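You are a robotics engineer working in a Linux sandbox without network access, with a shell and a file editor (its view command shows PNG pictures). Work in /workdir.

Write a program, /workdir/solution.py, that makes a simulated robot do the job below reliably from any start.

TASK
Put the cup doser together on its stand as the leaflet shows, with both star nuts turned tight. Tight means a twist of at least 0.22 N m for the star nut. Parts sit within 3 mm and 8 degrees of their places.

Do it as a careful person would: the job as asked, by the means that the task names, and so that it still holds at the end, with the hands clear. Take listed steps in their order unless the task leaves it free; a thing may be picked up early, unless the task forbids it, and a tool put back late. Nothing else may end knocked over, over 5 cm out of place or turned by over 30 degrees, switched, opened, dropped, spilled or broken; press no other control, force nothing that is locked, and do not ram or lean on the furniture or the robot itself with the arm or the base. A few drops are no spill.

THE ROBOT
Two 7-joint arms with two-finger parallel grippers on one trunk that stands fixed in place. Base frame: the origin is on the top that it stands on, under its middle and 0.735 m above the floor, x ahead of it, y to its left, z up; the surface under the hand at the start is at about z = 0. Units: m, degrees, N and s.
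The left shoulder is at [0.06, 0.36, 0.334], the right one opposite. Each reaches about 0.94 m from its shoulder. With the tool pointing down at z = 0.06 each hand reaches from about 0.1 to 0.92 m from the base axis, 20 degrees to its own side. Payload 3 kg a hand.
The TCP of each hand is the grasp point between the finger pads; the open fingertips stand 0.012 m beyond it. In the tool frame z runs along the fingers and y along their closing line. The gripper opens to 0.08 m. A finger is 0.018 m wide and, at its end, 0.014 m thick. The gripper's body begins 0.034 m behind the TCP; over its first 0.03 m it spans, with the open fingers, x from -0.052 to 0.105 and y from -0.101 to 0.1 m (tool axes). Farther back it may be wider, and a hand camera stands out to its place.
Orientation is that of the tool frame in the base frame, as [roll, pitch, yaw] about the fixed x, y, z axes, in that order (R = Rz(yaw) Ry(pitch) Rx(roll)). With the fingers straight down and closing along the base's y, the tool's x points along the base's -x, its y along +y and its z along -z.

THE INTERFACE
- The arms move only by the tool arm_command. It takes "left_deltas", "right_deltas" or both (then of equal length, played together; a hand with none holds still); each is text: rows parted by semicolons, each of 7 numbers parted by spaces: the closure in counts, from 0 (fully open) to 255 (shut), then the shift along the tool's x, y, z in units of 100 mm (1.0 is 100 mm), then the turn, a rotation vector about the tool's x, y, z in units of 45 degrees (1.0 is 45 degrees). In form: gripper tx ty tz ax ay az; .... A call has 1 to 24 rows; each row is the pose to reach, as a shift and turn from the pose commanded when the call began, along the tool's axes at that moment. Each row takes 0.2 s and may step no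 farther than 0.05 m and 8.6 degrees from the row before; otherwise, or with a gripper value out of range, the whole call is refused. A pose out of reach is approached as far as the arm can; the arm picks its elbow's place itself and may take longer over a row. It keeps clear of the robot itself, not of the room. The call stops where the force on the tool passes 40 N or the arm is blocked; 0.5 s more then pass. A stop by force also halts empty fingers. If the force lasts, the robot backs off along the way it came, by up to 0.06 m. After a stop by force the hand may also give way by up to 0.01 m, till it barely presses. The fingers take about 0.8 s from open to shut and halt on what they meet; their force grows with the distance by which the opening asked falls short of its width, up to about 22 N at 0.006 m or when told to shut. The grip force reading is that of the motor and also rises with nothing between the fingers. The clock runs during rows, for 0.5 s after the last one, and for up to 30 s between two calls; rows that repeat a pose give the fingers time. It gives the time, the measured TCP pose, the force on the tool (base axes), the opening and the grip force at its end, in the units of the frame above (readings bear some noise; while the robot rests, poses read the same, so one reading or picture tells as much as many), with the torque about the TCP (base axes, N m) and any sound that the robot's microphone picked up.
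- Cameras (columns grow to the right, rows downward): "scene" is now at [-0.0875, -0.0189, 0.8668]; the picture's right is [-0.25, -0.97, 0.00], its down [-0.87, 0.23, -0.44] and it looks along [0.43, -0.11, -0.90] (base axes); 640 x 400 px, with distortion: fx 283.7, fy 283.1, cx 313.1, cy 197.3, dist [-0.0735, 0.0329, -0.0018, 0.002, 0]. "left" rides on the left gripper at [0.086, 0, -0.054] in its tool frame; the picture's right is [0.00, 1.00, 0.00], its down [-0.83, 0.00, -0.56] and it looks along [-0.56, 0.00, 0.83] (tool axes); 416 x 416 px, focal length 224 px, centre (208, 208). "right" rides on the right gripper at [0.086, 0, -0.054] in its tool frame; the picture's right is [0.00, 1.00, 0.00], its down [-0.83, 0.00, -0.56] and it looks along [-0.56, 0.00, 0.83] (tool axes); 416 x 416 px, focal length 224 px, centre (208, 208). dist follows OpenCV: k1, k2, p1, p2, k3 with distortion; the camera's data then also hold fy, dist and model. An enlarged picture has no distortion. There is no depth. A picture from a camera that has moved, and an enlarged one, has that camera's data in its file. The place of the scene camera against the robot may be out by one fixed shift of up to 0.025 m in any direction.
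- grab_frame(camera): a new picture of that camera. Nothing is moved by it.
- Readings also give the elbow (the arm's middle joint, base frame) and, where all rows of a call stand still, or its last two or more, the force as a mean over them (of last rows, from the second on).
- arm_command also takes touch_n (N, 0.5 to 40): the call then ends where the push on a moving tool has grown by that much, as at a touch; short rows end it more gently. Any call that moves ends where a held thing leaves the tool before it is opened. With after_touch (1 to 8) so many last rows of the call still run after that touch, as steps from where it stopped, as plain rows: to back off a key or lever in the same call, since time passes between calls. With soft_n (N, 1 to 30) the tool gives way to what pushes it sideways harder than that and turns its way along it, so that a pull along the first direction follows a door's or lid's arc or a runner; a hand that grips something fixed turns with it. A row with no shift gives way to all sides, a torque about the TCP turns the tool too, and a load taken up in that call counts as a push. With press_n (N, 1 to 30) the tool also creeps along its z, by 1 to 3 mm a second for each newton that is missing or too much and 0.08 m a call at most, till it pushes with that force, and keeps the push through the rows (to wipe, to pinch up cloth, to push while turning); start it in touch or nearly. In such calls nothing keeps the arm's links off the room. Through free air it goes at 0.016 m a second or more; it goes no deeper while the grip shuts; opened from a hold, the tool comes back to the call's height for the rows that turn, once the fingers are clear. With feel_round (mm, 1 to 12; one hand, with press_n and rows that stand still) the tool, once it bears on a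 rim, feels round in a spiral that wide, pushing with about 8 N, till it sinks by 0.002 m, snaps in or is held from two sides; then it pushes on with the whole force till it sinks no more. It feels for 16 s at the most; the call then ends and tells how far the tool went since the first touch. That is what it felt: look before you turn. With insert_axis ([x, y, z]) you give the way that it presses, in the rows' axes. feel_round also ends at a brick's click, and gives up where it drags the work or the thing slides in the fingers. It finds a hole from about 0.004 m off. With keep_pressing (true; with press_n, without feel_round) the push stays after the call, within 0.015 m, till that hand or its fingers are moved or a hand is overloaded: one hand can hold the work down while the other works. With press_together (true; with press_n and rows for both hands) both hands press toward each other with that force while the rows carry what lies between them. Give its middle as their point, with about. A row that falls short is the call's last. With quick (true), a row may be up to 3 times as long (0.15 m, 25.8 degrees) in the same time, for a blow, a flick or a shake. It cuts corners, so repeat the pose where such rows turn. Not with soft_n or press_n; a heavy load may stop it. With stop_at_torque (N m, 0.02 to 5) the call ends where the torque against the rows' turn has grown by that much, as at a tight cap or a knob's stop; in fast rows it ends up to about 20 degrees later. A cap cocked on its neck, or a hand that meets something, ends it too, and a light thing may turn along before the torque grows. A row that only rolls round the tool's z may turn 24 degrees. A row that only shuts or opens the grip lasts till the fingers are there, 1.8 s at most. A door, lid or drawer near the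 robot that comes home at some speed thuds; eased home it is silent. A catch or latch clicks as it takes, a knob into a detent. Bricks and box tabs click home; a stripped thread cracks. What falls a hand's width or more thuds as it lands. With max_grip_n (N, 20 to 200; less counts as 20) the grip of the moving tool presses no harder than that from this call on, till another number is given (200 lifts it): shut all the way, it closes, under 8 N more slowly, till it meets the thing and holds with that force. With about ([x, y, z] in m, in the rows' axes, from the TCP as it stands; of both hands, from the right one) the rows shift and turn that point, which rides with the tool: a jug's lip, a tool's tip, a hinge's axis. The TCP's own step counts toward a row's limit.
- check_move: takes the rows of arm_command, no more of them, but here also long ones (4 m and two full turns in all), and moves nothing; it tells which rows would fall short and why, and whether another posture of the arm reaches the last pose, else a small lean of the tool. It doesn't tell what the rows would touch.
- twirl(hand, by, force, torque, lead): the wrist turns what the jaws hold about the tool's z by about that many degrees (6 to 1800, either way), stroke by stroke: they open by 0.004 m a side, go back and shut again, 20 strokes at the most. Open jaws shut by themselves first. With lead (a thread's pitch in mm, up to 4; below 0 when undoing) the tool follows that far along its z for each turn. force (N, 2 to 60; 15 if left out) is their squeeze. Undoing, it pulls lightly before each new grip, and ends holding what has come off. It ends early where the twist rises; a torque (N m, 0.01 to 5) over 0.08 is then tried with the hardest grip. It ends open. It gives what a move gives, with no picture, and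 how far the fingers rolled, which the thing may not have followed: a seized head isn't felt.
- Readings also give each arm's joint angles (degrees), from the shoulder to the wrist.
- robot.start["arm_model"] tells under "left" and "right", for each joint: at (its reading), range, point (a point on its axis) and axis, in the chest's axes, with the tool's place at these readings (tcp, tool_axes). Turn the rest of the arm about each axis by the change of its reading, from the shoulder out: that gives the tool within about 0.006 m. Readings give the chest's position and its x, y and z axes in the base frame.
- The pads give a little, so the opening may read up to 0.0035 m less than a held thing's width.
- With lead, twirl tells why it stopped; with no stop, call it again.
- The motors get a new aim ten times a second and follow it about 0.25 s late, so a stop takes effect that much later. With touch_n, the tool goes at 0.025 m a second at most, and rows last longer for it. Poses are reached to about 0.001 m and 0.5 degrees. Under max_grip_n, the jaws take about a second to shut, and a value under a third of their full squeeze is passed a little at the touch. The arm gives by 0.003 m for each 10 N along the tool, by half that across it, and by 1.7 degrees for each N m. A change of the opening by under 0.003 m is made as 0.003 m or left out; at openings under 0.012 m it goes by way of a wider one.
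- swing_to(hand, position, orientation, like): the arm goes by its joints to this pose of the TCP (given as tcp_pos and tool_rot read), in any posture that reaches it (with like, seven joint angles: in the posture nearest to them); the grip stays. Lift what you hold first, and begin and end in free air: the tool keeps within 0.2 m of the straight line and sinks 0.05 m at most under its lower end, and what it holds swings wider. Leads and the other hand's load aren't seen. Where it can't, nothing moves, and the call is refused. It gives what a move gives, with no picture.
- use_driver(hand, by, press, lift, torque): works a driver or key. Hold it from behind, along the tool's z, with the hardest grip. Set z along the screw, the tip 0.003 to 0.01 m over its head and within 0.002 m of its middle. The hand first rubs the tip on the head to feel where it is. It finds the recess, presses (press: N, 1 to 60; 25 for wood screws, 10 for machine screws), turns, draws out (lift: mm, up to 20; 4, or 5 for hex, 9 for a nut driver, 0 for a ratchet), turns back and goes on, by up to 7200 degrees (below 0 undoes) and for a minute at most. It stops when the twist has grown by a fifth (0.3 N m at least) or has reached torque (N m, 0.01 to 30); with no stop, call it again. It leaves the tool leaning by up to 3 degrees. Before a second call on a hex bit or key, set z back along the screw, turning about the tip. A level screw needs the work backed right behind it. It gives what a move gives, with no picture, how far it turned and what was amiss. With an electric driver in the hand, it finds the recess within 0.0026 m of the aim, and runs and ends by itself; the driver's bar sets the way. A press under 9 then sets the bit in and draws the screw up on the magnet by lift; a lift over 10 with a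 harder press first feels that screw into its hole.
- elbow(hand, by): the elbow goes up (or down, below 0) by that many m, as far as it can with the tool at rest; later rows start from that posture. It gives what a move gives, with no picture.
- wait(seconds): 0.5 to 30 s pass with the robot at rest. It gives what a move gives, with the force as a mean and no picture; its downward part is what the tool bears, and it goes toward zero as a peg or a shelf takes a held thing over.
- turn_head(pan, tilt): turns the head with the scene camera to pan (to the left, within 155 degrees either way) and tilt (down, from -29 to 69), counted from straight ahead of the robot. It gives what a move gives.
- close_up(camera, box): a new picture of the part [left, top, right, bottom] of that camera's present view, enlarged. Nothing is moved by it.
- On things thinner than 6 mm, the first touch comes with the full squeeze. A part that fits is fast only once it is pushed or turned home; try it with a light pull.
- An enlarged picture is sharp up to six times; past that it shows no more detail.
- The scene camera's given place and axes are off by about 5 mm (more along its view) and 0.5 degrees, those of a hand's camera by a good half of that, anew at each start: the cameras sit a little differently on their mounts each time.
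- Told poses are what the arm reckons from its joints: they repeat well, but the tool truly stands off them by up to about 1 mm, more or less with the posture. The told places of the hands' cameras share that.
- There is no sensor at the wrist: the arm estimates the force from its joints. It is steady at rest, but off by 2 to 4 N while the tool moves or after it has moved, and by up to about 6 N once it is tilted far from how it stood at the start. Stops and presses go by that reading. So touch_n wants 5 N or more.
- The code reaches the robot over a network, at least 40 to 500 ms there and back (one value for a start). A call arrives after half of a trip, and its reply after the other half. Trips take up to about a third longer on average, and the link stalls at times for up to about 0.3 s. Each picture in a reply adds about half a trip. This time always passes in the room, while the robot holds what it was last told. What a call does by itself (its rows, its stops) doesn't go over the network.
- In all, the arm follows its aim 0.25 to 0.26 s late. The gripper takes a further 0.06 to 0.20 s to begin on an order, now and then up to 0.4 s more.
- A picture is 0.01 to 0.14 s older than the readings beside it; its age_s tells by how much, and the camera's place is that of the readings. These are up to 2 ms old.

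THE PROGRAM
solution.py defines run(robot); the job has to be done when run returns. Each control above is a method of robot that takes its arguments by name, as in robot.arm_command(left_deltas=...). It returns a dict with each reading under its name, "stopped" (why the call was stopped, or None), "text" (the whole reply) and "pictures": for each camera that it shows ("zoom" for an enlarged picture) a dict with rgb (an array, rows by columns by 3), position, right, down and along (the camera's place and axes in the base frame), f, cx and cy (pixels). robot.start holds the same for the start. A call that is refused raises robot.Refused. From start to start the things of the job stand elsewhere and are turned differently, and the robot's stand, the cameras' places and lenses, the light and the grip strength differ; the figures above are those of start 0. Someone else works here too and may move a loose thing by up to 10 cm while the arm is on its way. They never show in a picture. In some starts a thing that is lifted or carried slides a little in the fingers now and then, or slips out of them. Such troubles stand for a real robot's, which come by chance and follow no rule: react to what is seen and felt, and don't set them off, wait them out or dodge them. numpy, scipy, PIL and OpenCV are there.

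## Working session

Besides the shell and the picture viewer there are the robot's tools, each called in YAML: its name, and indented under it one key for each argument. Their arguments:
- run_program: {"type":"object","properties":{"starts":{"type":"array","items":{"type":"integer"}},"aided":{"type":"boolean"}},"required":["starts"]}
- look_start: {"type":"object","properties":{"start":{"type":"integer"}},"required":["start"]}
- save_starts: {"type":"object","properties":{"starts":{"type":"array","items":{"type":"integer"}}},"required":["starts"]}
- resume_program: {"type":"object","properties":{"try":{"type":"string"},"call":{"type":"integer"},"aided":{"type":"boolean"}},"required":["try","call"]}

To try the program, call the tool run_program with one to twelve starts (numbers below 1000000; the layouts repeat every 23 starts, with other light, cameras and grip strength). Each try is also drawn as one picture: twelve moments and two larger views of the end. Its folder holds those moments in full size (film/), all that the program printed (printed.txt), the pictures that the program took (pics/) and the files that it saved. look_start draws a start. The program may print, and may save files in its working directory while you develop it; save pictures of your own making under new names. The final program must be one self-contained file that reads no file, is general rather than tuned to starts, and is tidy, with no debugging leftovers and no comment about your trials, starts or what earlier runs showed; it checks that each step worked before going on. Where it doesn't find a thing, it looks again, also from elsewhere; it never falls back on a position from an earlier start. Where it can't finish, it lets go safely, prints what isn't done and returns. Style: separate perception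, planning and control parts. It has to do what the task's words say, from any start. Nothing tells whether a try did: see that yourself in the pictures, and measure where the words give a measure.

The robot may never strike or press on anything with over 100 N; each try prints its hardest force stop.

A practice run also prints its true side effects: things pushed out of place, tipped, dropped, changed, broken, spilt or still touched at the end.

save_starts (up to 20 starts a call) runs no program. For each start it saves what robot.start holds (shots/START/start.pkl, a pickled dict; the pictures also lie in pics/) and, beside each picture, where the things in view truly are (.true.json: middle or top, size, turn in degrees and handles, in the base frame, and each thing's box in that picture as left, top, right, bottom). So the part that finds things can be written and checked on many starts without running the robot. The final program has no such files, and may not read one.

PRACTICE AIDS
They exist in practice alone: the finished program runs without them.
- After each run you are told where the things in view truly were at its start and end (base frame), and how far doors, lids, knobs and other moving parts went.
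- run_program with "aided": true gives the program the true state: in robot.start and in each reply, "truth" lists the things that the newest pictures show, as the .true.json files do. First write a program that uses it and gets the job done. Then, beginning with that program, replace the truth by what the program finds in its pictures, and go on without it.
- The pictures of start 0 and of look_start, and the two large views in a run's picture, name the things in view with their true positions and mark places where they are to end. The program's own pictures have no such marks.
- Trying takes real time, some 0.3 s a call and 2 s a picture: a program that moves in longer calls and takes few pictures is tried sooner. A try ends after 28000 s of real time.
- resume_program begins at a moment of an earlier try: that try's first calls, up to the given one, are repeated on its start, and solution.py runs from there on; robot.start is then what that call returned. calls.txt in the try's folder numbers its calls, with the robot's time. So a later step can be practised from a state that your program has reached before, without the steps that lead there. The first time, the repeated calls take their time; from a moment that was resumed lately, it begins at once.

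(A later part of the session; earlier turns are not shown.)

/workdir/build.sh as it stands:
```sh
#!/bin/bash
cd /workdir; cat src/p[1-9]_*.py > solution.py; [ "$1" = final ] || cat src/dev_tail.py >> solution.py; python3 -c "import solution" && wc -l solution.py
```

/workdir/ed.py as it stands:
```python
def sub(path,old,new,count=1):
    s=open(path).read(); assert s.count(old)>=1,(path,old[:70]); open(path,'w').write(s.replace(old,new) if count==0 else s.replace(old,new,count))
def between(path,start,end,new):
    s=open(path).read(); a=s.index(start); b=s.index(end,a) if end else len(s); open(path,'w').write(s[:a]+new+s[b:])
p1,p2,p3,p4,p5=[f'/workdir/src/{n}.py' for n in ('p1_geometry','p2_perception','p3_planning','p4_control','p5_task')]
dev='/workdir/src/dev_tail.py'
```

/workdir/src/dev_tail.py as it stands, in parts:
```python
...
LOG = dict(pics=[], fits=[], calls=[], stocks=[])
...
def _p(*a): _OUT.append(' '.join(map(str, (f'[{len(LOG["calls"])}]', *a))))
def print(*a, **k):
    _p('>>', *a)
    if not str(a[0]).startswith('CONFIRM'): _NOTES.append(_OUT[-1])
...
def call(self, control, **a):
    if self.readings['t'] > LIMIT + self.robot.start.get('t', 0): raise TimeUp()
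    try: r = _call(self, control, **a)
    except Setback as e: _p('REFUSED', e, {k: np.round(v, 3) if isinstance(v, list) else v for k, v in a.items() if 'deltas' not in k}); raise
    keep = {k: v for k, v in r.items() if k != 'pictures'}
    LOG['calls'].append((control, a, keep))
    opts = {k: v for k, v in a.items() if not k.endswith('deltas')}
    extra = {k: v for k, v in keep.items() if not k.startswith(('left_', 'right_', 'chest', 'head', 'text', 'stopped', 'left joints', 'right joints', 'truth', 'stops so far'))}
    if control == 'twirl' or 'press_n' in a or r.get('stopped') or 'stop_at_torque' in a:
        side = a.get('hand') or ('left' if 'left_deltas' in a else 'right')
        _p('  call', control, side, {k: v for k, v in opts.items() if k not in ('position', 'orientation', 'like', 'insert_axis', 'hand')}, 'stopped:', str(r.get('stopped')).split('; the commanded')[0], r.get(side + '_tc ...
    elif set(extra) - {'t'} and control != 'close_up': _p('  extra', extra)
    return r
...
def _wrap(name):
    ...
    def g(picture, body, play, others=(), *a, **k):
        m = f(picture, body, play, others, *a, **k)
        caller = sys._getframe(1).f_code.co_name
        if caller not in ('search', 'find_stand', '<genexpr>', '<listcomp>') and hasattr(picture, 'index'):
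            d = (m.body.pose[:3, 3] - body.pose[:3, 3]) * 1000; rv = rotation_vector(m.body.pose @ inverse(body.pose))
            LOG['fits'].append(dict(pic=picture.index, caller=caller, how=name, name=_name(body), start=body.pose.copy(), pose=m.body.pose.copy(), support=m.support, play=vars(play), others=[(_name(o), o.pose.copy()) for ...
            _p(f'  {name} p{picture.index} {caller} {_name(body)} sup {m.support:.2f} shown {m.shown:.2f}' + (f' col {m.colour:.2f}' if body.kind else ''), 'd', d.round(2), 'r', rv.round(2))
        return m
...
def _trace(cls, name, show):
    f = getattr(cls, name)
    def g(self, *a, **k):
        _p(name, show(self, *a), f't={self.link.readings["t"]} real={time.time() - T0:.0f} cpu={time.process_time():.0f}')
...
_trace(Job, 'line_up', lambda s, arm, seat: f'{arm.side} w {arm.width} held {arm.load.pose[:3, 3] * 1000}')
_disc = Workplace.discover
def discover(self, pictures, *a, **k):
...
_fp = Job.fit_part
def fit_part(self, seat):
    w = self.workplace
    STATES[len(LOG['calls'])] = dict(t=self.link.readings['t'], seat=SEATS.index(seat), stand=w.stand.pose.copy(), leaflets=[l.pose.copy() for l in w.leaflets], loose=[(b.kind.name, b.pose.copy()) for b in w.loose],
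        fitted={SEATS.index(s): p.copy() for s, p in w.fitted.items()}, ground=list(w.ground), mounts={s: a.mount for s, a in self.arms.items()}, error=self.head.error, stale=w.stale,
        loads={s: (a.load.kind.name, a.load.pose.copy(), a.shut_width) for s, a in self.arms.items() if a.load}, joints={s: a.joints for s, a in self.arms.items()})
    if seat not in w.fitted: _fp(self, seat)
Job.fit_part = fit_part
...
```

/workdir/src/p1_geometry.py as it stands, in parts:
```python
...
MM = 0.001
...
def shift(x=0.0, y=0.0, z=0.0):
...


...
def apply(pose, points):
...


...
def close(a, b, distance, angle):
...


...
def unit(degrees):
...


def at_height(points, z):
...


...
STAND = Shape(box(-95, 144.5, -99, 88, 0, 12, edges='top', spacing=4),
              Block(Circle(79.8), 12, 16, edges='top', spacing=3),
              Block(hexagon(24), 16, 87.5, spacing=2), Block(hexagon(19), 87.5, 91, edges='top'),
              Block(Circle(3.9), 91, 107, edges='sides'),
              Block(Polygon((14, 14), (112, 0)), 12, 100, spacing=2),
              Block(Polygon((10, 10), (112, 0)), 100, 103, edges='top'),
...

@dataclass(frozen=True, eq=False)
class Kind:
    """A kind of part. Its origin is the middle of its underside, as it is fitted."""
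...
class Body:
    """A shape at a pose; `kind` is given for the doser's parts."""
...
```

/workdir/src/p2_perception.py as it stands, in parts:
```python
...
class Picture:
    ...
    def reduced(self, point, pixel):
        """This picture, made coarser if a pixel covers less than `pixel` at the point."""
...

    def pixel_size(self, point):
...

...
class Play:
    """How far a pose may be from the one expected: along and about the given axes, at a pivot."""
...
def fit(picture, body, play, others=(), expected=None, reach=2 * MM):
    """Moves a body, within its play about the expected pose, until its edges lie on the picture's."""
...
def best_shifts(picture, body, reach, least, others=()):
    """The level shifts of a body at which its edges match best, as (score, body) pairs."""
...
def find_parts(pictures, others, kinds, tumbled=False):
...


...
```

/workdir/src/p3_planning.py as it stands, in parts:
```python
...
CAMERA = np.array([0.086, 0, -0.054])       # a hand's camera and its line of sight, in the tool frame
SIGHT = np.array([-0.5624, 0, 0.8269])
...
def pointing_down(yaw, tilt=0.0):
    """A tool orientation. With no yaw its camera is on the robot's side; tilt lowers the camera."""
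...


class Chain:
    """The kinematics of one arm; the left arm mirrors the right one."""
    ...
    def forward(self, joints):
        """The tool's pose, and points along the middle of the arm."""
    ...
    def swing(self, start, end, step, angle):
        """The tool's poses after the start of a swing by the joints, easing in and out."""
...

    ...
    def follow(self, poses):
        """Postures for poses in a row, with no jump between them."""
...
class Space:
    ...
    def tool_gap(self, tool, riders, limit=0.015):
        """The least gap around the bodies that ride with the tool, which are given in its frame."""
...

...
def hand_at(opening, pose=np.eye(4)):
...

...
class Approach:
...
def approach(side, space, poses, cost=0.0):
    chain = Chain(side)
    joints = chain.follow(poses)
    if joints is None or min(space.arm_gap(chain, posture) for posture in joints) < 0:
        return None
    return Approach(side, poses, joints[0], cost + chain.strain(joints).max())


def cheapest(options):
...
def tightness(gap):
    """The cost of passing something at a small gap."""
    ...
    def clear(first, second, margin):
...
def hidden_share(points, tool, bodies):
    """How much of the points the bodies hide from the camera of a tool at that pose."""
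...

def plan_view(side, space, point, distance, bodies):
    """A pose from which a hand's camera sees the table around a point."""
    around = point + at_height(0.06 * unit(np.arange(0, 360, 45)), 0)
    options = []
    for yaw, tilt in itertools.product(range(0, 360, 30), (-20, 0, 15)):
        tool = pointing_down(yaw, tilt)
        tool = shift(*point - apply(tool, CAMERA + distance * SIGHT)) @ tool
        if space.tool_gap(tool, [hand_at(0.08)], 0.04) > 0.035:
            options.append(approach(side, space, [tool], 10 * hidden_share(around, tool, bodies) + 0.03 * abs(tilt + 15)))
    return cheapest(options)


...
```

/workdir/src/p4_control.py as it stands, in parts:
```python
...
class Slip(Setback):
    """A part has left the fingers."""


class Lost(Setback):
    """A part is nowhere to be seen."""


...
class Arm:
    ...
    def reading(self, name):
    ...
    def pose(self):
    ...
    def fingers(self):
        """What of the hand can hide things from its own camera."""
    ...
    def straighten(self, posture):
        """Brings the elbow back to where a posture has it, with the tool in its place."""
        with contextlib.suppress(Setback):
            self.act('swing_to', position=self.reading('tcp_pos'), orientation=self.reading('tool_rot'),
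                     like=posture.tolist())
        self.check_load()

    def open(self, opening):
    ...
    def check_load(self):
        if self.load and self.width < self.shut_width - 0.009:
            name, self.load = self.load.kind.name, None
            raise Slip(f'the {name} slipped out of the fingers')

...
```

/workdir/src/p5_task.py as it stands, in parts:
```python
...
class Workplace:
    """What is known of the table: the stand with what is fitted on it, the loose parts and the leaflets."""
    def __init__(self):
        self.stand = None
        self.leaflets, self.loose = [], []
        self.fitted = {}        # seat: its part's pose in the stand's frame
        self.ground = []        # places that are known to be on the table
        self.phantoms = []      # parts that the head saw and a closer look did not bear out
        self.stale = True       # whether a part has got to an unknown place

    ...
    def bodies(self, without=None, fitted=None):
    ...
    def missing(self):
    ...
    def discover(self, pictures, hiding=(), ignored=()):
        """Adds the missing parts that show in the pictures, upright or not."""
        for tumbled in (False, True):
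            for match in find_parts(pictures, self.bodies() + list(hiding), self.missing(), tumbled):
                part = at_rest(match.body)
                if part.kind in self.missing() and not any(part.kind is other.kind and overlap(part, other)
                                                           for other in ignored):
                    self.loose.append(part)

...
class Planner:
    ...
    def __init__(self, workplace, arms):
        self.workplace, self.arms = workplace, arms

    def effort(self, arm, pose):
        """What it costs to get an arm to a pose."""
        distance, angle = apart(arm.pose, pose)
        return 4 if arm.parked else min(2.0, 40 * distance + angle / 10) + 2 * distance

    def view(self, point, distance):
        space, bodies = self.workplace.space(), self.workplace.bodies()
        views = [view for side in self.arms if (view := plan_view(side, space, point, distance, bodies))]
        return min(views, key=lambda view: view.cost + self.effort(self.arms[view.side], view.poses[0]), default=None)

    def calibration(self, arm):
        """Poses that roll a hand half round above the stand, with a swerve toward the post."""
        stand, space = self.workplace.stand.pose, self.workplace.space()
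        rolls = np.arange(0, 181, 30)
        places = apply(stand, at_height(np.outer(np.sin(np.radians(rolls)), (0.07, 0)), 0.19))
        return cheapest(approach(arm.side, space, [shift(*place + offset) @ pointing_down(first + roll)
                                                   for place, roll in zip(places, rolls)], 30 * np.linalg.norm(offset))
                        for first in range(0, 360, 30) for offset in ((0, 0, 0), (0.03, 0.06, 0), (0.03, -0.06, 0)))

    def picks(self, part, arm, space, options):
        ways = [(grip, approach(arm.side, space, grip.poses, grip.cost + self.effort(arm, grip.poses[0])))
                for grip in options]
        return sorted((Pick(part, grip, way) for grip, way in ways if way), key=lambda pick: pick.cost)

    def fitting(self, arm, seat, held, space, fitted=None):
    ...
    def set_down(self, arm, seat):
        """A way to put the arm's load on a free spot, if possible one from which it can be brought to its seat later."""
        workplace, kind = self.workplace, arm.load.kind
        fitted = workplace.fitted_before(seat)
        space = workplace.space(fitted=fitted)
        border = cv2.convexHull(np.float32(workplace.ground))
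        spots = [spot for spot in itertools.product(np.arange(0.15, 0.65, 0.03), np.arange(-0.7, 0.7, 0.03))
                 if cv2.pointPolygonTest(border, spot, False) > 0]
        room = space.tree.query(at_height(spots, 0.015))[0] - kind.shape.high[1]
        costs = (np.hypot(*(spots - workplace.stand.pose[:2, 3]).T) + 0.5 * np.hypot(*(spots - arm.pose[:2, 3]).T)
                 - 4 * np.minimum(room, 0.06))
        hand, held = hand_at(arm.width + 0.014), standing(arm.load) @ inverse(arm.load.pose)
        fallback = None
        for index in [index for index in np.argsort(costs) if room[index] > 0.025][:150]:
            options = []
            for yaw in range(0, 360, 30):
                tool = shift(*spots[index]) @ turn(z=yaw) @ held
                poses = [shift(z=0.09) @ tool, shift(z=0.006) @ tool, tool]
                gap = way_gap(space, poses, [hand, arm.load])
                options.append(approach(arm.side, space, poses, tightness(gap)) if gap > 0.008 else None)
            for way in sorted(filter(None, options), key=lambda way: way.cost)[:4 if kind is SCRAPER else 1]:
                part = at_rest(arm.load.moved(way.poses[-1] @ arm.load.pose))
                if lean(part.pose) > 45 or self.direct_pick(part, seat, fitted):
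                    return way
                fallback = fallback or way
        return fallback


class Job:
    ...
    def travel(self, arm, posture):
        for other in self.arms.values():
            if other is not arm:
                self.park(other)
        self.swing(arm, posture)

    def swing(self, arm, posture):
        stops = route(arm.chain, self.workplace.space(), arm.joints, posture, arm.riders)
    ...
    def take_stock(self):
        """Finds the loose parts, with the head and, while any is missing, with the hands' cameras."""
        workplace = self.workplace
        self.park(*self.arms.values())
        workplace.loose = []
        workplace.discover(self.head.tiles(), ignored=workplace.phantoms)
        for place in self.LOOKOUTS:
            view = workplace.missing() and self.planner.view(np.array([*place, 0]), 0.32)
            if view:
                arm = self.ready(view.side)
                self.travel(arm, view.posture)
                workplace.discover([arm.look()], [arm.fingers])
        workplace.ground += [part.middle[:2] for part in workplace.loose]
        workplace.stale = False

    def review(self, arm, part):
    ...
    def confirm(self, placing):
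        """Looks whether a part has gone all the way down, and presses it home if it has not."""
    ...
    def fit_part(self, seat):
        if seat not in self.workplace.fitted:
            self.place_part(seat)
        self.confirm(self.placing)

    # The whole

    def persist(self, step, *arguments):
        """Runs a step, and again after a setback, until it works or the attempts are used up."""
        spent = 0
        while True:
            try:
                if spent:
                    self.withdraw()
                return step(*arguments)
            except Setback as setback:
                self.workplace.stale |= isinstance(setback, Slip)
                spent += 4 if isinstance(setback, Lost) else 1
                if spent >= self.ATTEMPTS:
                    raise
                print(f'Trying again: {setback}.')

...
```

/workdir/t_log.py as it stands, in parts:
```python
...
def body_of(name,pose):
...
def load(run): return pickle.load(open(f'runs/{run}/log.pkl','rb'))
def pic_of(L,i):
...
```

```bash
cd /workdir && python3 - <<'E'
from ed import *
sub(p3,'''    chain = Chain(side)
    joints = chain.follow(poses)
''','''    chain = Chain(side)
    joints = chain.follow(poses) if cost < np.inf else None
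''')
sub(p5,'''        self.workplace, self.arms = workplace, arms

    def effort(self, arm, pose):
        """What it costs to get an arm to a pose."""
''','''        self.workplace, self.arms = workplace, arms
        self.dead_ends = []     # arms, and poses that they failed to get to

    def effort(self, arm, pose):
        """What it costs to get an arm to a pose."""
        if any(other is arm and close(pose, failed, 0.02, 20) for other, failed in self.dead_ends):
            return np.inf
''')
between(p5,"    def view(self, point, distance):","    def picks(",'''    def view(self, point, distance):
        """A pose from which a hand's camera sees the table around a point."""
        space = self.workplace.space()
        options = viewpoints(space, point, distance, self.workplace.bodies())
        return cheapest(approach(arm.side, space, [tool], cost + self.effort(arm, tool))
                        for arm in self.arms.values() for cost, tool in options)

    def calibration(self, arm):
        """Poses that roll a hand half round above the stand, with a swerve toward the post."""
        stand, space = self.workplace.stand.pose, self.workplace.space()
        rolls = np.arange(0, 181, 30)
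        places = apply(stand, at_height(np.outer(np.sin(np.radians(rolls)), (0.07, 0)), 0.19))
        options = []
        for first, offset in itertools.product(range(0, 360, 30), ((0, 0, 0), (0.03, 0.06, 0), (0.03, -0.06, 0))):
            poses = [shift(*place + offset) @ pointing_down(first + roll) for place, roll in zip(places, rolls)]
            options.append(approach(arm.side, space, poses, 30 * np.linalg.norm(offset) + self.effort(arm, poses[0])))
        return cheapest(options)

''')
between(p3,"def plan_view(","@dataclass\nclass Grip",'''def viewpoints(space, point, distance, bodies):
    """The clear poses from which a hand's camera sees the table around a point, with their costs."""
    around = point + at_height(0.06 * unit(np.arange(0, 360, 45)), 0)
    found = []
    for yaw, tilt in itertools.product(range(0, 360, 30), (-20, 0, 15)):
        tool = pointing_down(yaw, tilt)
        tool = shift(*point - apply(tool, CAMERA + distance * SIGHT)) @ tool
        if space.tool_gap(tool, [hand_at(0.08)], 0.04) > 0.035:
            found.append((10 * hidden_share(around, tool, bodies) + 0.03 * abs(tilt + 15), tool))
    return found


''')
sub(p5,"options.append(approach(arm.side, space, poses, tightness(gap)) if gap > 0.008 else None)","if gap > 0.008:\n                    options.append(approach(arm.side, space, poses, tightness(gap) + self.effort(arm, poses[0])))")
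sub(p5,'''        self.swing(arm, posture)

''','''        self.planner.dead_ends.append((arm, arm.chain.forward(posture)[0]))
        self.swing(arm, posture)
        self.planner.dead_ends.pop()

''')
sub(p5,'''        self.confirm(self.placing)
''','''        self.confirm(self.placing)
        self.planner.dead_ends.clear()
''')
sub(p5,'''        """Adds the missing parts that show in the pictures, upright or not."""
        for tumbled in (False, True):
            for match in find_parts(pictures, self.bodies() + list(hiding), self.missing(), tumbled):
''','''        """Adds the missing parts that show in the pictures."""
        for tumbled in (False, True):
            kinds = [kind for kind in self.missing() if not tumbled or kind in self.fallen]
            for match in find_parts(pictures, self.bodies() + list(hiding), kinds, tumbled):
''')
sub(p5,"        self.stale = True       # whether","        self.fallen = set()     # the kinds of which a part may have fallen over\n        self.stale = True       # whether")
sub(p5,'''        workplace.stale = False
''','''        workplace.fallen.update(workplace.missing())
        workplace.stale = False
''')
sub(p4,'''    """A part has left the fingers."""
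''','''    """A part has left the fingers."""

    def __init__(self, kind):
        super().__init__(f'the {kind.name} slipped out of the fingers')
        self.kind = kind
''')
sub(p4,'''            name, self.load = self.load.kind.name, None
            raise Slip(f'the {name} slipped out of the fingers')''','''            kind, self.load = self.load.kind, None
            raise Slip(kind)''')
sub(p5,'''                self.workplace.stale |= isinstance(setback, Slip)
''','''                if isinstance(setback, Slip):
                    self.workplace.stale = True
                    self.workplace.fallen.add(setback.kind)
''')
sub(p4,"with contextlib.suppress(Setback):","with contextlib.suppress(Setback):")
s=open(dev).read()
s=s.replace("if seat not in w.fitted: _fp(self, seat)","if seat not in w.fitted or self.placing: _fp(self, seat)")
s=s.replace("_disc = Workplace.discover","""_hos = Job.height_over_seat
def height_over_seat(self, arm, seat):
    h = _hos(self, arm, seat); _p('HEIGHT', seat.kind.name, h and round(h * 1000, 1), 'tcp', arm.height); return h
Job.height_over_seat = height_over_seat
_pd = Arm.push_down
def push_down(self, level, step, force, sway_about=None):
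    _pd(self, level, step, force, sway_about); _p('  pushed', force, 'sway' if sway_about is not None else '', 'to', round(level * 1000, 1), 'at', round(self.height * 1000, 1), 'F', self.reading('ft_force'))
Arm.push_down = push_down
_st = Arm.start_thread
def start_thread(self, d):
    r = _st(self, d); _p('  caught', r, [(c[2][self.side + '_tcp_pos'][2], c[2][self.side + '_ft_force'][2]) for c in LOG['calls'][-4:]]); return r
Arm.start_thread = start_thread
_trace(Job, 'slide_home', lambda s, p: f'seated {p.seated * 1000:.1f} short {p.short * 1000:.1f}')
_trace(Job, 'screw_on', lambda s, p: f'seated {p.seated * 1000:.1f} q {p.arm.joints} held {p.arm.load.pose[:3, 3] * 1000}')
_disc = Workplace.discover""")
s=s.replace("""    if control == 'twirl' or 'press_n' in a or r.get('stopped') or 'stop_at_torque' in a:""","""    extra.pop('stops so far', None)
    if control == 'twirl' or 'press_n' in a or (r.get('stopped') and not ('touch_n' in a and 'as much as was asked' in r['stopped'] and sys._getframe(2).f_code.co_name == 'push_down')) or 'stop_at_torque' in a:""")
s=s.replace("if caller not in ('search', 'find_stand', '<genexpr>', '<listcomp>')","if caller not in ('search', 'find_stand', '<genexpr>', '<listcomp>')")
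open(dev,'w').write(s)
E
./build.sh; python3 - <<'E'
import sys; sys.argv=['x']
exec(open('t_log.py').read().split("if __name__=='__main__':\n    L=")[0])
L=load('015_start8')
for f in L['fits']:
  if f['caller']=='calibrate' and f['how']=='locate':
    pic=pic_of(L,f['pic']); b=Body(STAND,f['start']); others=[body_of(*o) for o in f['others']]
    coarse=pic.reduced(b.middle,0.6*MM); reach=int(0.04/coarse.pixel_size(b.middle))+1
    sh=sorted(best_shifts(coarse,b,reach,0.15,others),key=lambda p:-p[0])[:4]
    print(f['pic'],round(f['support'],2),reach,[(round(float(s),2),((x.middle-b.middle)[:2]*1000).round().tolist()) for s,x in sh])
    P=Play((0.02,0.02,0.005),(0.5,0.5,5))
    for r in (2,4,6): print('   ',r,[round(fit(pic,x,P,others,reach=r*MM).support,2) for s,x in sh])
E
```

```text
2058 solution.py
1 0.26 46 [(0.22, [-19.0, 32.0]), (0.22, [-18.0, 23.0]), (0.21, [-5.0, 17.0]), (0.2, [-12.0, 31.0])]
    2 [np.float64(0.26), np.float64(0.19), np.float64(0.17), np.float64(0.72)]
    4 [np.float64(0.39), np.float64(0.29), np.float64(0.18), np.float64(0.72)]
    6 [np.float64(0.39), np.float64(0.37), np.float64(0.21), np.float64(0.72)]
3 0.72 44 [(0.29, [-9.0, 29.0])]
    2 [np.float64(0.72)]
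    4 [np.float64(0.72)]
    6 [np.float64(0.72)]
4 0.7 57 [(0.64, [3.0, 1.0]), (0.23, [-8.0, 1.0]), (0.21, [12.0, 1.0]), (0.19, [0.0, 15.0])]
    2 [np.float64(0.7), np.float64(0.23), np.float64(0.21), np.float64(0.28)]
    4 [np.float64(0.7), np.float64(0.26), np.float64(0.21), np.float64(0.28)]
    6 [np.float64(0.7), np.float64(0.27), np.float64(0.18), np.float64(0.28)]
5 0.77 47 [(0.67, [-1.0, 3.0]), (0.2, [11.0, 8.0]), (0.17, [-2.0, 16.0])]
    2 [np.float64(0.77), np.float64(0.19), np.float64(0.2)]
    4 [np.float64(0.77), np.float64(0.21), np.float64(0.21)]
    6 [np.float64(0.77), np.float64(0.27), np.float64(0.21)]
14 0.76 46 [(0.68, [1.0, -2.0]), (0.26, [4.0, 10.0]), (0.18, [2.0, -13.0]), (0.15, [13.0, -16.0])]
    2 [np.float64(0.76), np.float64(0.26), np.float64(0.22), np.float64(0.2)]
    4 [np.float64(0.76), np.float64(0.26), np.float64(0.25), np.float64(0.19)]
    6 [np.float64(0.76), np.float64(0.26), np.float64(0.25), np.float64(0.19)]
15 0.64 40 [(0.52, [0.0, 0.0])]
    2 [np.float64(0.64)]
    4 [np.float64(0.64)]
    6 [np.float64(0.64)]
16 0.71 45 [(0.52, [-4.0, -0.0]), (0.22, [9.0, 1.0]), (0.17, [-5.0, 11.0]), (0.16, [-3.0, -9.0])]
    2 [np.float64(0.71), np.float64(0.21), np.float64(0.22), np.float64(0.2)]
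    4 [np.float64(0.7), np.float64(0.22), np.float64(0.23), np.float64(0.21)]
    6 [np.float64(0.71), np.float64(0.23), np.float64(0.24), np.float64(0.19)]
```

```bash
cd /workdir && ls && wc -l src/*.py
```

```text
build.sh
devlib.py
dump.py
ed.py
exp1.py
exp2.py
exp3.py
exp4.py
fd2.py
fd3.py
fd4.py
fd5.py
fitdims.py
kin.py
meas.py
mont.py
par.pkl
pics
resume.pkl
resume.py
runs
shots
solution.py
src
start0
t_det.py
t_log.py
t_nut.py
t_off.py
t_parts.py
t_plan.py
t_rel.py
t_stand.py
t_std.py
t_stud.py
t_track.py
t_track2.py
v
  126 src/dev_tail.py
  401 src/p1_geometry.py
  337 src/p2_perception.py
  310 src/p3_planning.py
  252 src/p4_control.py
  632 src/p5_task.py
 2058 total
```

```bash
cd /workdir && cat src/p1_geometry.py
```

```text
"""Assembles the cup doser on its stand, in the order of the leaflet.

Sections: geometry (poses and measured shapes), perception (edge models matched to
pictures), planning (reach and clearance), control (the arms) and the job itself.
Lengths are in metres and angles in degrees, except that shapes are given in millimetres.
"""
import contextlib
import copy
import functools
import itertools
from dataclasses import dataclass

import cv2
import numpy as np
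from scipy.optimize import least_squares
from scipy.spatial import cKDTree
from scipy.spatial.transform import Rotation

MM = 0.001


# --------------------------------------------------------------------------------------
# Geometry
# --------------------------------------------------------------------------------------

def make_pose(position=(0, 0, 0), rotation=np.eye(3)):
    pose = np.eye(4)
    pose[:3, :3], pose[:3, 3] = rotation, position
    return pose


def shift(x=0.0, y=0.0, z=0.0):
    return make_pose((x, y, z))


def spin(rotation_vector):
    return Rotation.from_rotvec(rotation_vector, degrees=True).as_matrix()


def turn(x=0.0, y=0.0, z=0.0):
    return make_pose(rotation=spin([x, y, z]))


def rotation_vector(pose):
    return Rotation.from_matrix(pose[:3, :3]).as_rotvec(degrees=True)


def inverse(pose):
    return make_pose(-pose[:3, :3].T @ pose[:3, 3], pose[:3, :3].T)


def apply(pose, points):
    return np.asarray(points) @ pose[:3, :3].T + pose[:3, 3]


def heading(pose):
    return np.degrees(np.arctan2(pose[1, 0], pose[0, 0]))


def lean(pose):
    """Angle between a pose's z axis and the vertical."""
    return np.degrees(np.arccos(np.clip(pose[2, 2], -1, 1)))


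def apart(a, b):
    """Distance and angle between two poses."""
    return np.linalg.norm(a[:3, 3] - b[:3, 3]), np.linalg.norm(rotation_vector(inverse(a) @ b))


def close(a, b, distance, angle):
    return all(np.less(apart(a, b), (distance, angle)))


def blend(a, b, share):
    return make_pose(a[:3, 3] + (b[:3, 3] - a[:3, 3]) * share, a[:3, :3] @ spin(rotation_vector(inverse(a) @ b) * share))


def between(a, b, step, angle):
    """Evenly spaced poses after a, up to and including b."""
    count = int(np.ceil(max(*np.divide(apart(a, b), (step, angle)), 1e-6)))
    return [blend(a, b, share) for share in np.arange(1, count + 1) / count]


def at_level(pose, z):
    return shift(z=z - pose[2, 3]) @ pose


def unit(degrees):
    angle = np.radians(degrees)
    return np.stack([np.cos(angle), np.sin(angle)], -1)


def at_height(points, z):
    return np.c_[points, np.broadcast_to(z, len(points))]


def slab_span(start, direction, half):
    """Where lines enter and leave the slab |s| < half."""
    direction = np.where(np.abs(direction) < 1e-9, 1e-9, direction)
    a, b = (-half - start) / direction, (half - start) / direction
    return np.minimum(a, b), np.maximum(a, b)


class Circle:
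    def __init__(self, radius, centre=(0, 0)):
        self.radius, self.centre = radius * MM, np.array(centre) * MM

    def loop(self, spacing):
        """Points along the outline and its directions there."""
        angles = np.linspace(0, 360, max(10, int(2 * np.pi * self.radius / spacing)), endpoint=False)
        return self.centre + self.radius * unit(angles), unit(angles + 90)

    def extremes(self, eye):
        """The places of the upright edges that are seen from an eye."""
        offset = eye[:2] - self.centre
        if np.hypot(*offset) <= self.radius:
            return np.zeros((0, 2))
        spread = np.arccos(self.radius / np.hypot(*offset)) * np.array([1, -1])
        return self.centre + self.radius * unit(np.degrees(np.arctan2(offset[1], offset[0]) + spread))

    def span(self, start, direction, grow):
        start = start - self.centre
        a, b = (direction ** 2).sum(1) + 1e-14, (start * direction).sum(1)
        root = np.sqrt(np.maximum(b * b - a * ((start ** 2).sum(1) - (self.radius + grow) ** 2), 0))
        return (-b - root) / a, (-b + root) / a

    def distance(self, points):
        return np.hypot(points[:, 0] - self.centre[0], points[:, 1] - self.centre[1]) - self.radius


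class Polygon:
    """A convex outline with pairs of parallel sides; the first pair faces along x."""

    def __init__(self, widths, centre=(0, 0)):
        self.halves, self.centre = np.array(widths) * MM / 2, np.array(centre) * MM
        sides = unit(np.arange(2 * len(widths)) * 180 / len(widths))
        self.normals, halves = sides[:len(widths)], np.tile(self.halves, 2)
        self.corners = self.centre + [np.linalg.solve(sides[[i - 1, i]], halves[[i - 1, i]])
                                      for i in range(len(sides))]

    def loop(self, spacing):
        points, directions = [], []
        for a, b in zip(self.corners, np.roll(self.corners, -1, 0)):
            count = max(2, int(np.hypot(*(b - a)) / spacing))
            points.append(a + np.outer((np.arange(count) + 0.5) / count, b - a))
            directions.append(np.tile((b - a) / np.hypot(*(b - a)), (count, 1)))
        return np.vstack(points), np.vstack(directions)

    def extremes(self, eye):
        return self.corners

    def span(self, start, direction, grow):
        enter, leave = slab_span((start - self.centre) @ self.normals.T, direction @ self.normals.T,
                                 self.halves + grow)
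        return enter.max(1), leave.min(1)

    def distance(self, points):
        return (np.abs((points[:, :2] - self.centre) @ self.normals.T) - self.halves).max(1)


def rectangle(x0, x1, y0, y1):
    return Polygon((abs(x1 - x0), abs(y1 - y0)), ((x0 + x1) / 2, (y0 + y1) / 2))


def hexagon(width):
    return Polygon((width,) * 3)


def star(radius, depth, z):
    """Edge points and directions of a six-lobed outline with a lobe along x."""
    angles = np.arange(0, 360, 5.0)
    points = unit(angles) * (radius + depth * np.cos(np.radians(6 * angles)))[:, None] * MM
    directions = np.roll(points, -1, 0) - np.roll(points, 1, 0)
    return at_height(points, z * MM), at_height(directions / np.hypot(*directions.T)[:, None], 0)


class Block:
    """An upright prism with holes through it. `edges` names those that show in pictures."""

    def __init__(self, outline, bottom, top, holes=(), edges='top bottom sides', spacing=1.5):
        self.outline, self.holes, self.edges = outline, holes, edges
        self.bottom, self.top, self.spacing = bottom * MM, top * MM, spacing * MM

    def loops(self):
        for outline in (self.outline, *self.holes):
            points, directions = outline.loop(self.spacing)
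            for name, z in (('top', self.top), ('bottom', self.bottom)):
                if name in self.edges:
                    yield at_height(points, z), at_height(directions, 0)

    def sides(self, eye):
        heights = np.arange(self.bottom + self.spacing, self.top - self.spacing / 2, self.spacing)
        for place in self.outline.extremes(eye) if 'sides' in self.edges else ():
            yield at_height(np.tile(place, (len(heights), 1)), heights), np.tile([0, 0, 1.0], (len(heights), 1))

    def hides(self, points, sight, grow):
        enter, leave = slab_span(points[:, 2] - (self.top + self.bottom) / 2, sight[:, 2],
                                 (self.top - self.bottom) / 2 + grow)
        near, far = self.outline.span(points[:, :2], sight[:, :2], grow)
        enter, leave = np.maximum(np.maximum(enter, near), 0), np.minimum(np.minimum(leave, far), 1)
        hidden = enter < leave
        for hole in self.holes if hidden.any() else ():
            near, far = hole.span(points[:, :2], sight[:, :2], -grow)
            hidden &= (near > enter) | (far < leave)
        return hidden

    def distance(self, points):
        return np.maximum(self.outline.distance(points),
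                          np.maximum(points[:, 2] - self.top, self.bottom - points[:, 2]))

    def surface(self):
        spacing = max(4 * MM, 1.5 * self.spacing)
        rim = np.vstack([self.outline.loop(spacing)[0], getattr(self.outline, 'corners', np.zeros((0, 2)))])
        levels = np.linspace(self.bottom, self.top, int((self.top - self.bottom) / (1.5 * spacing)) + 2)
        face = np.array(list(itertools.product(*(np.arange(a, b, 1.5 * spacing)
                                                 for a, b in zip(rim.min(0), rim.max(0))))))
        return np.vstack([at_height(rim, z) for z in levels]
                         + [at_height(face[self.outline.distance(face) < 0], self.top)])


class Shape:
    """A rigid body made of blocks, with the edges by which it is recognised."""

    def __init__(self, *blocks, loops=()):
        self.blocks = blocks
        self.loops = [loop for block in blocks for loop in block.loops()] + list(loops)
        self.surface = np.vstack([block.surface for block in blocks])
        self.low, self.high = self.surface.min(0), self.surface.max(0)
        self.middle, self.height = (self.low + self.high) / 2, self.high[2]
        self.radius = np.linalg.norm(self.surface - self.middle, axis=1).max()

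    def edges(self, eye):
        lines = self.loops + [side for block in self.blocks for side in block.sides(eye)]
        return np.vstack([points for points, _ in lines]), np.vstack([along for _, along in lines])

    def hides(self, points, eye, grow):
        """Which of the points this shape, thickened by `grow`, hides from the eye."""
        return np.any([block.hides(points, eye - points, grow) for block in self.blocks], axis=0)

    def distance(self, points, limit):
        """How near the points come to this shape (below zero: inside it), up to `limit`."""
        points = points[np.all((points > self.low - limit) & (points < self.high + limit), axis=1)]
        return min(block.distance(points[(points[:, 2] > block.bottom - limit) & (points[:, 2] < block.top + limit)])
                   .min(initial=limit) for block in self.blocks)


def tube(inner, outer, bottom, top, **options):
    return Block(Circle(outer), bottom, top, [Circle(inner)], **options)


def box(x0, x1, y0, y1, bottom, top, edges='', **options):
    return Block(rectangle(x0, x1, y0, y1), bottom, top, edges=edges, **options)


def disc(hole_radius, hub_radius):
    holes = [Circle(hole_radius, HOLE_CIRCLE / MM * unit(60 * i)) for i in range(6)]
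    return Shape(Block(Circle(77.7), 0, 6, holes, edges='top', spacing=3),
                 Block(Circle(hub_radius), 6, 26, [hexagon(24.3)], edges='top sides', spacing=2))


@functools.lru_cache(maxsize=64)
def hand_shape(opening):
    """The gripper with its camera, in the tool frame."""
    half = opening / MM / 2
    fingers = [box(-wide, wide, side * (half + inner), side * (half + outer), back, front)
               for side in (1, -1)
               for wide, inner, outer, back, front in ((9, 0, 14.5, -6, 12), (10, 6, 21, -14, -6),
                                                       (10.5, 11, 26.5, -34, -14))]
    return Shape(*fingers, box(-22, 22, -103, 103, -118, -34, spacing=8), box(-53, -22, -17, 17, -81, -43),
                 box(69, 106, -14, 14, -83, -46), box(22, 69, -8, 8, -98, -70),
                 Block(Circle(47), -290, -95, edges='', spacing=12),
                 box(-35, 35, 0, 90, -162, -118, spacing=12))


HOLE_CIRCLE = 55 * MM
POST = 112 * MM

# The stand's origin is under the shaft, and its x axis points at the post.
STAND = Shape(box(-95, 144.5, -99, 88, 0, 12, edges='top', spacing=4),
              Block(Circle(79.8), 12, 16, edges='top', spacing=3),
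              Block(hexagon(24), 16, 87.5, spacing=2), Block(hexagon(19), 87.5, 91, edges='top'),
              Block(Circle(3.9), 91, 107, edges='sides'),
              Block(Polygon((14, 14), (112, 0)), 12, 100, spacing=2),
              Block(Polygon((10, 10), (112, 0)), 100, 103, edges='top'),
              Block(Circle(3.9, (112, 0)), 103, 119, edges='sides'))

# The leaflet's origin is the middle of its lower edge; its z axis is the printed side.
LEAFLET = Shape(box(0, 305, -210, 210, -4, 0, edges='top', spacing=6))
LEAFLET_SLOPE = turn(y=-63.5)
LEAFLET_PROP = Shape(*(box(0.5 * z, 190 - 0.3 * z, -210, 210, z - 25, z, spacing=10) for z in range(25, 226, 25)))


def mast_x(z):
    """Where the mast, which leans back, stands at a height."""
    return -0.13 * (z - 0.11)


TRUNK = Shape(Block(Circle(48), 0, 92, edges='', spacing=4), box(-108, 71, -30, 30, 90, 110, spacing=3),
              *(Block(Circle(22, (mast_x(z * MM) / MM, 0)), z, z + 60, edges='', spacing=6) for z in range(110, 660, 60)),
              *(block for y in (-360, 360) for block in (
                  Block(Circle(80, (60, y)), 0, 420, edges='', spacing=6),
                  box(-95, 72, y - 100, y + 100, 0, 25, spacing=6), box(-95, 60, y - 80, y + 80, 25, 135, spacing=8))))


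@dataclass(frozen=True, eq=False)
class Kind:
    """A kind of part. Its origin is the middle of its underside, as it is fitted."""
    name: str
    shape: Shape
    colour: str
    share: float          # the least share of its area that shows this colour
    symmetry: int = 1     # how many turns about z look alike; 0 for a round part
    width: float = 0.0    # across the place where it is gripped
    overlap: float = 0.0  # how far the fingertips reach down past its top
    tumbles: tuple = ()   # the tilts, other than upright, at which it comes to rest
    push_fit: bool = False


RING = Kind('thrust ring', Shape(tube(14.5, 21.7, 0, 10)), 'brass', 0.08, 0, 44 * MM, 8 * MM)
SLEEVE = Kind('post sleeve', Shape(tube(10.25, 14.8, 0, 71, spacing=2)), 'dark', 0.05, 0, 30 * MM, 13 * MM, (90,))
CUP_DISC = Kind('cup disc', disc(15.3, 20.2), 'pale', 0.3, 6, 41 * MM, 11 * MM)
CUP = Kind('dosing cup', Shape(tube(13.7, 15, 0, 38.5), tube(15, 18.4, 14.5, 17)),
           'dark', 0.15, 0, 30 * MM, 12 * MM, (99, 180))
SPACER = Kind('dose spacer', Shape(tube(14.5, 20.8, 0, 14)), 'orange', 0.1, 0, 42 * MM, 9 * MM)
LINER_DISC = Kind('liner disc', disc(12.3, 20.7), 'pale', 0.3, 6, 42 * MM, 13 * MM)
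LINER = Kind('cup liner', Shape(tube(10, 12, 1, 30, edges='bottom sides'), tube(10, 11, 0, 1, edges=''),
                                tube(13, 16.9, 30, 40, edges='top sides'), tube(10, 16.9, 30, 31, edges='bottom')),
             'blue', 0.4, 0, 34 * MM, 8 * MM, (80, 180), push_fit=True)
SCRAPER = Kind('scraper', Shape(Block(Polygon((29.7, 29.7)), 0, 20, [Polygon((14.7, 14.7))]),
                                box(-78, -15, -7, 7, 11, 20, edges='top bottom sides', spacing=2.5),
                                box(-76, -33, -3, 3, 0, 11)), 'red', 0.45, 1, 30 * MM, 13 * MM)
NUT = Kind('star nut', Shape(Block(Circle(17), 0, 6, edges='bottom'), Block(Circle(17), 6, 20.5, edges=''),
                             loops=[star(16.5, 1.5, 22), star(18.5, 1.5, 20)]),
           'grey', 0.6, 6, 35 * MM, 8 * MM, (90, 180))
KINDS = (RING, SLEEVE, CUP_DISC, CUP, SPACER, LINER_DISC, LINER, SCRAPER, NUT)


@dataclass(frozen=True, eq=False)
class Seat:
    """Where a part belongs: on the stand, or on the disc that `on` names."""
    kind: Kind
    pose: np.ndarray
    depth: float          # how far the part slides on its shaft or in its hole
    on: Kind = None


def holes(kind, on, z, depth):
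    return [Seat(kind, shift(*HOLE_CIRCLE * unit(60 * i), z), depth, on) for i in range(6)]


# The leaflet's steps 2 to 9.
SEATS = [Seat(SLEEVE, shift(POST, 0, 12 * MM), 91 * MM), Seat(RING, shift(z=16 * MM), 75 * MM),
         Seat(CUP_DISC, shift(z=26 * MM), 65 * MM),
         *holes(CUP, CUP_DISC, -8.5 * MM, 14.5 * MM),
         Seat(SPACER, shift(z=52 * MM), 39 * MM),
         Seat(LINER_DISC, shift(z=66 * MM), 25 * MM),
         *holes(LINER, LINER_DISC, -24 * MM, 30 * MM),
         Seat(SCRAPER, shift(POST, 0, 83 * MM), 20 * MM),
         Seat(NUT, shift(z=92 * MM), 15 * MM), Seat(NUT, shift(POST, 0, 103 * MM), 16 * MM)]


def last_seat(kind):
    return next(seat for seat in reversed(SEATS) if seat.kind is kind)


@dataclass(eq=False)
class Body:
    """A shape at a pose; `kind` is given for the doser's parts."""
    shape: Shape
    pose: np.ndarray
    kind: Kind = None

    @property
    def middle(self):
        return apply(self.pose, self.shape.middle)

    @property
    def surface(self):
        return apply(self.pose, self.shape.surface)

    def moved(self, pose):
        return Body(self.shape, pose, self.kind)


def part_at(kind, pose):
    return Body(kind.shape, pose, kind)


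def grounded(kind, pose):
    """A part's pose, raised or lowered until it touches the table."""
    return shift(z=-apply(pose, kind.shape.surface)[:, 2].min()) @ pose


def at_rest(part):
    """A part, put straight in the nearest of the ways in which it can rest on the table."""
    kind = part.kind
    tilt = min((0, *kind.tumbles), key=lambda tilt: abs(tilt - lean(part.pose)))
    yaw = heading(part.pose @ turn(y=-tilt)) if kind.symmetry or tilt % 180 else 0
    pose = grounded(kind, turn(z=yaw) @ turn(y=tilt))
    return part.moved(shift(*(part.middle - apply(pose, kind.shape.middle))[:2]) @ pose)
```

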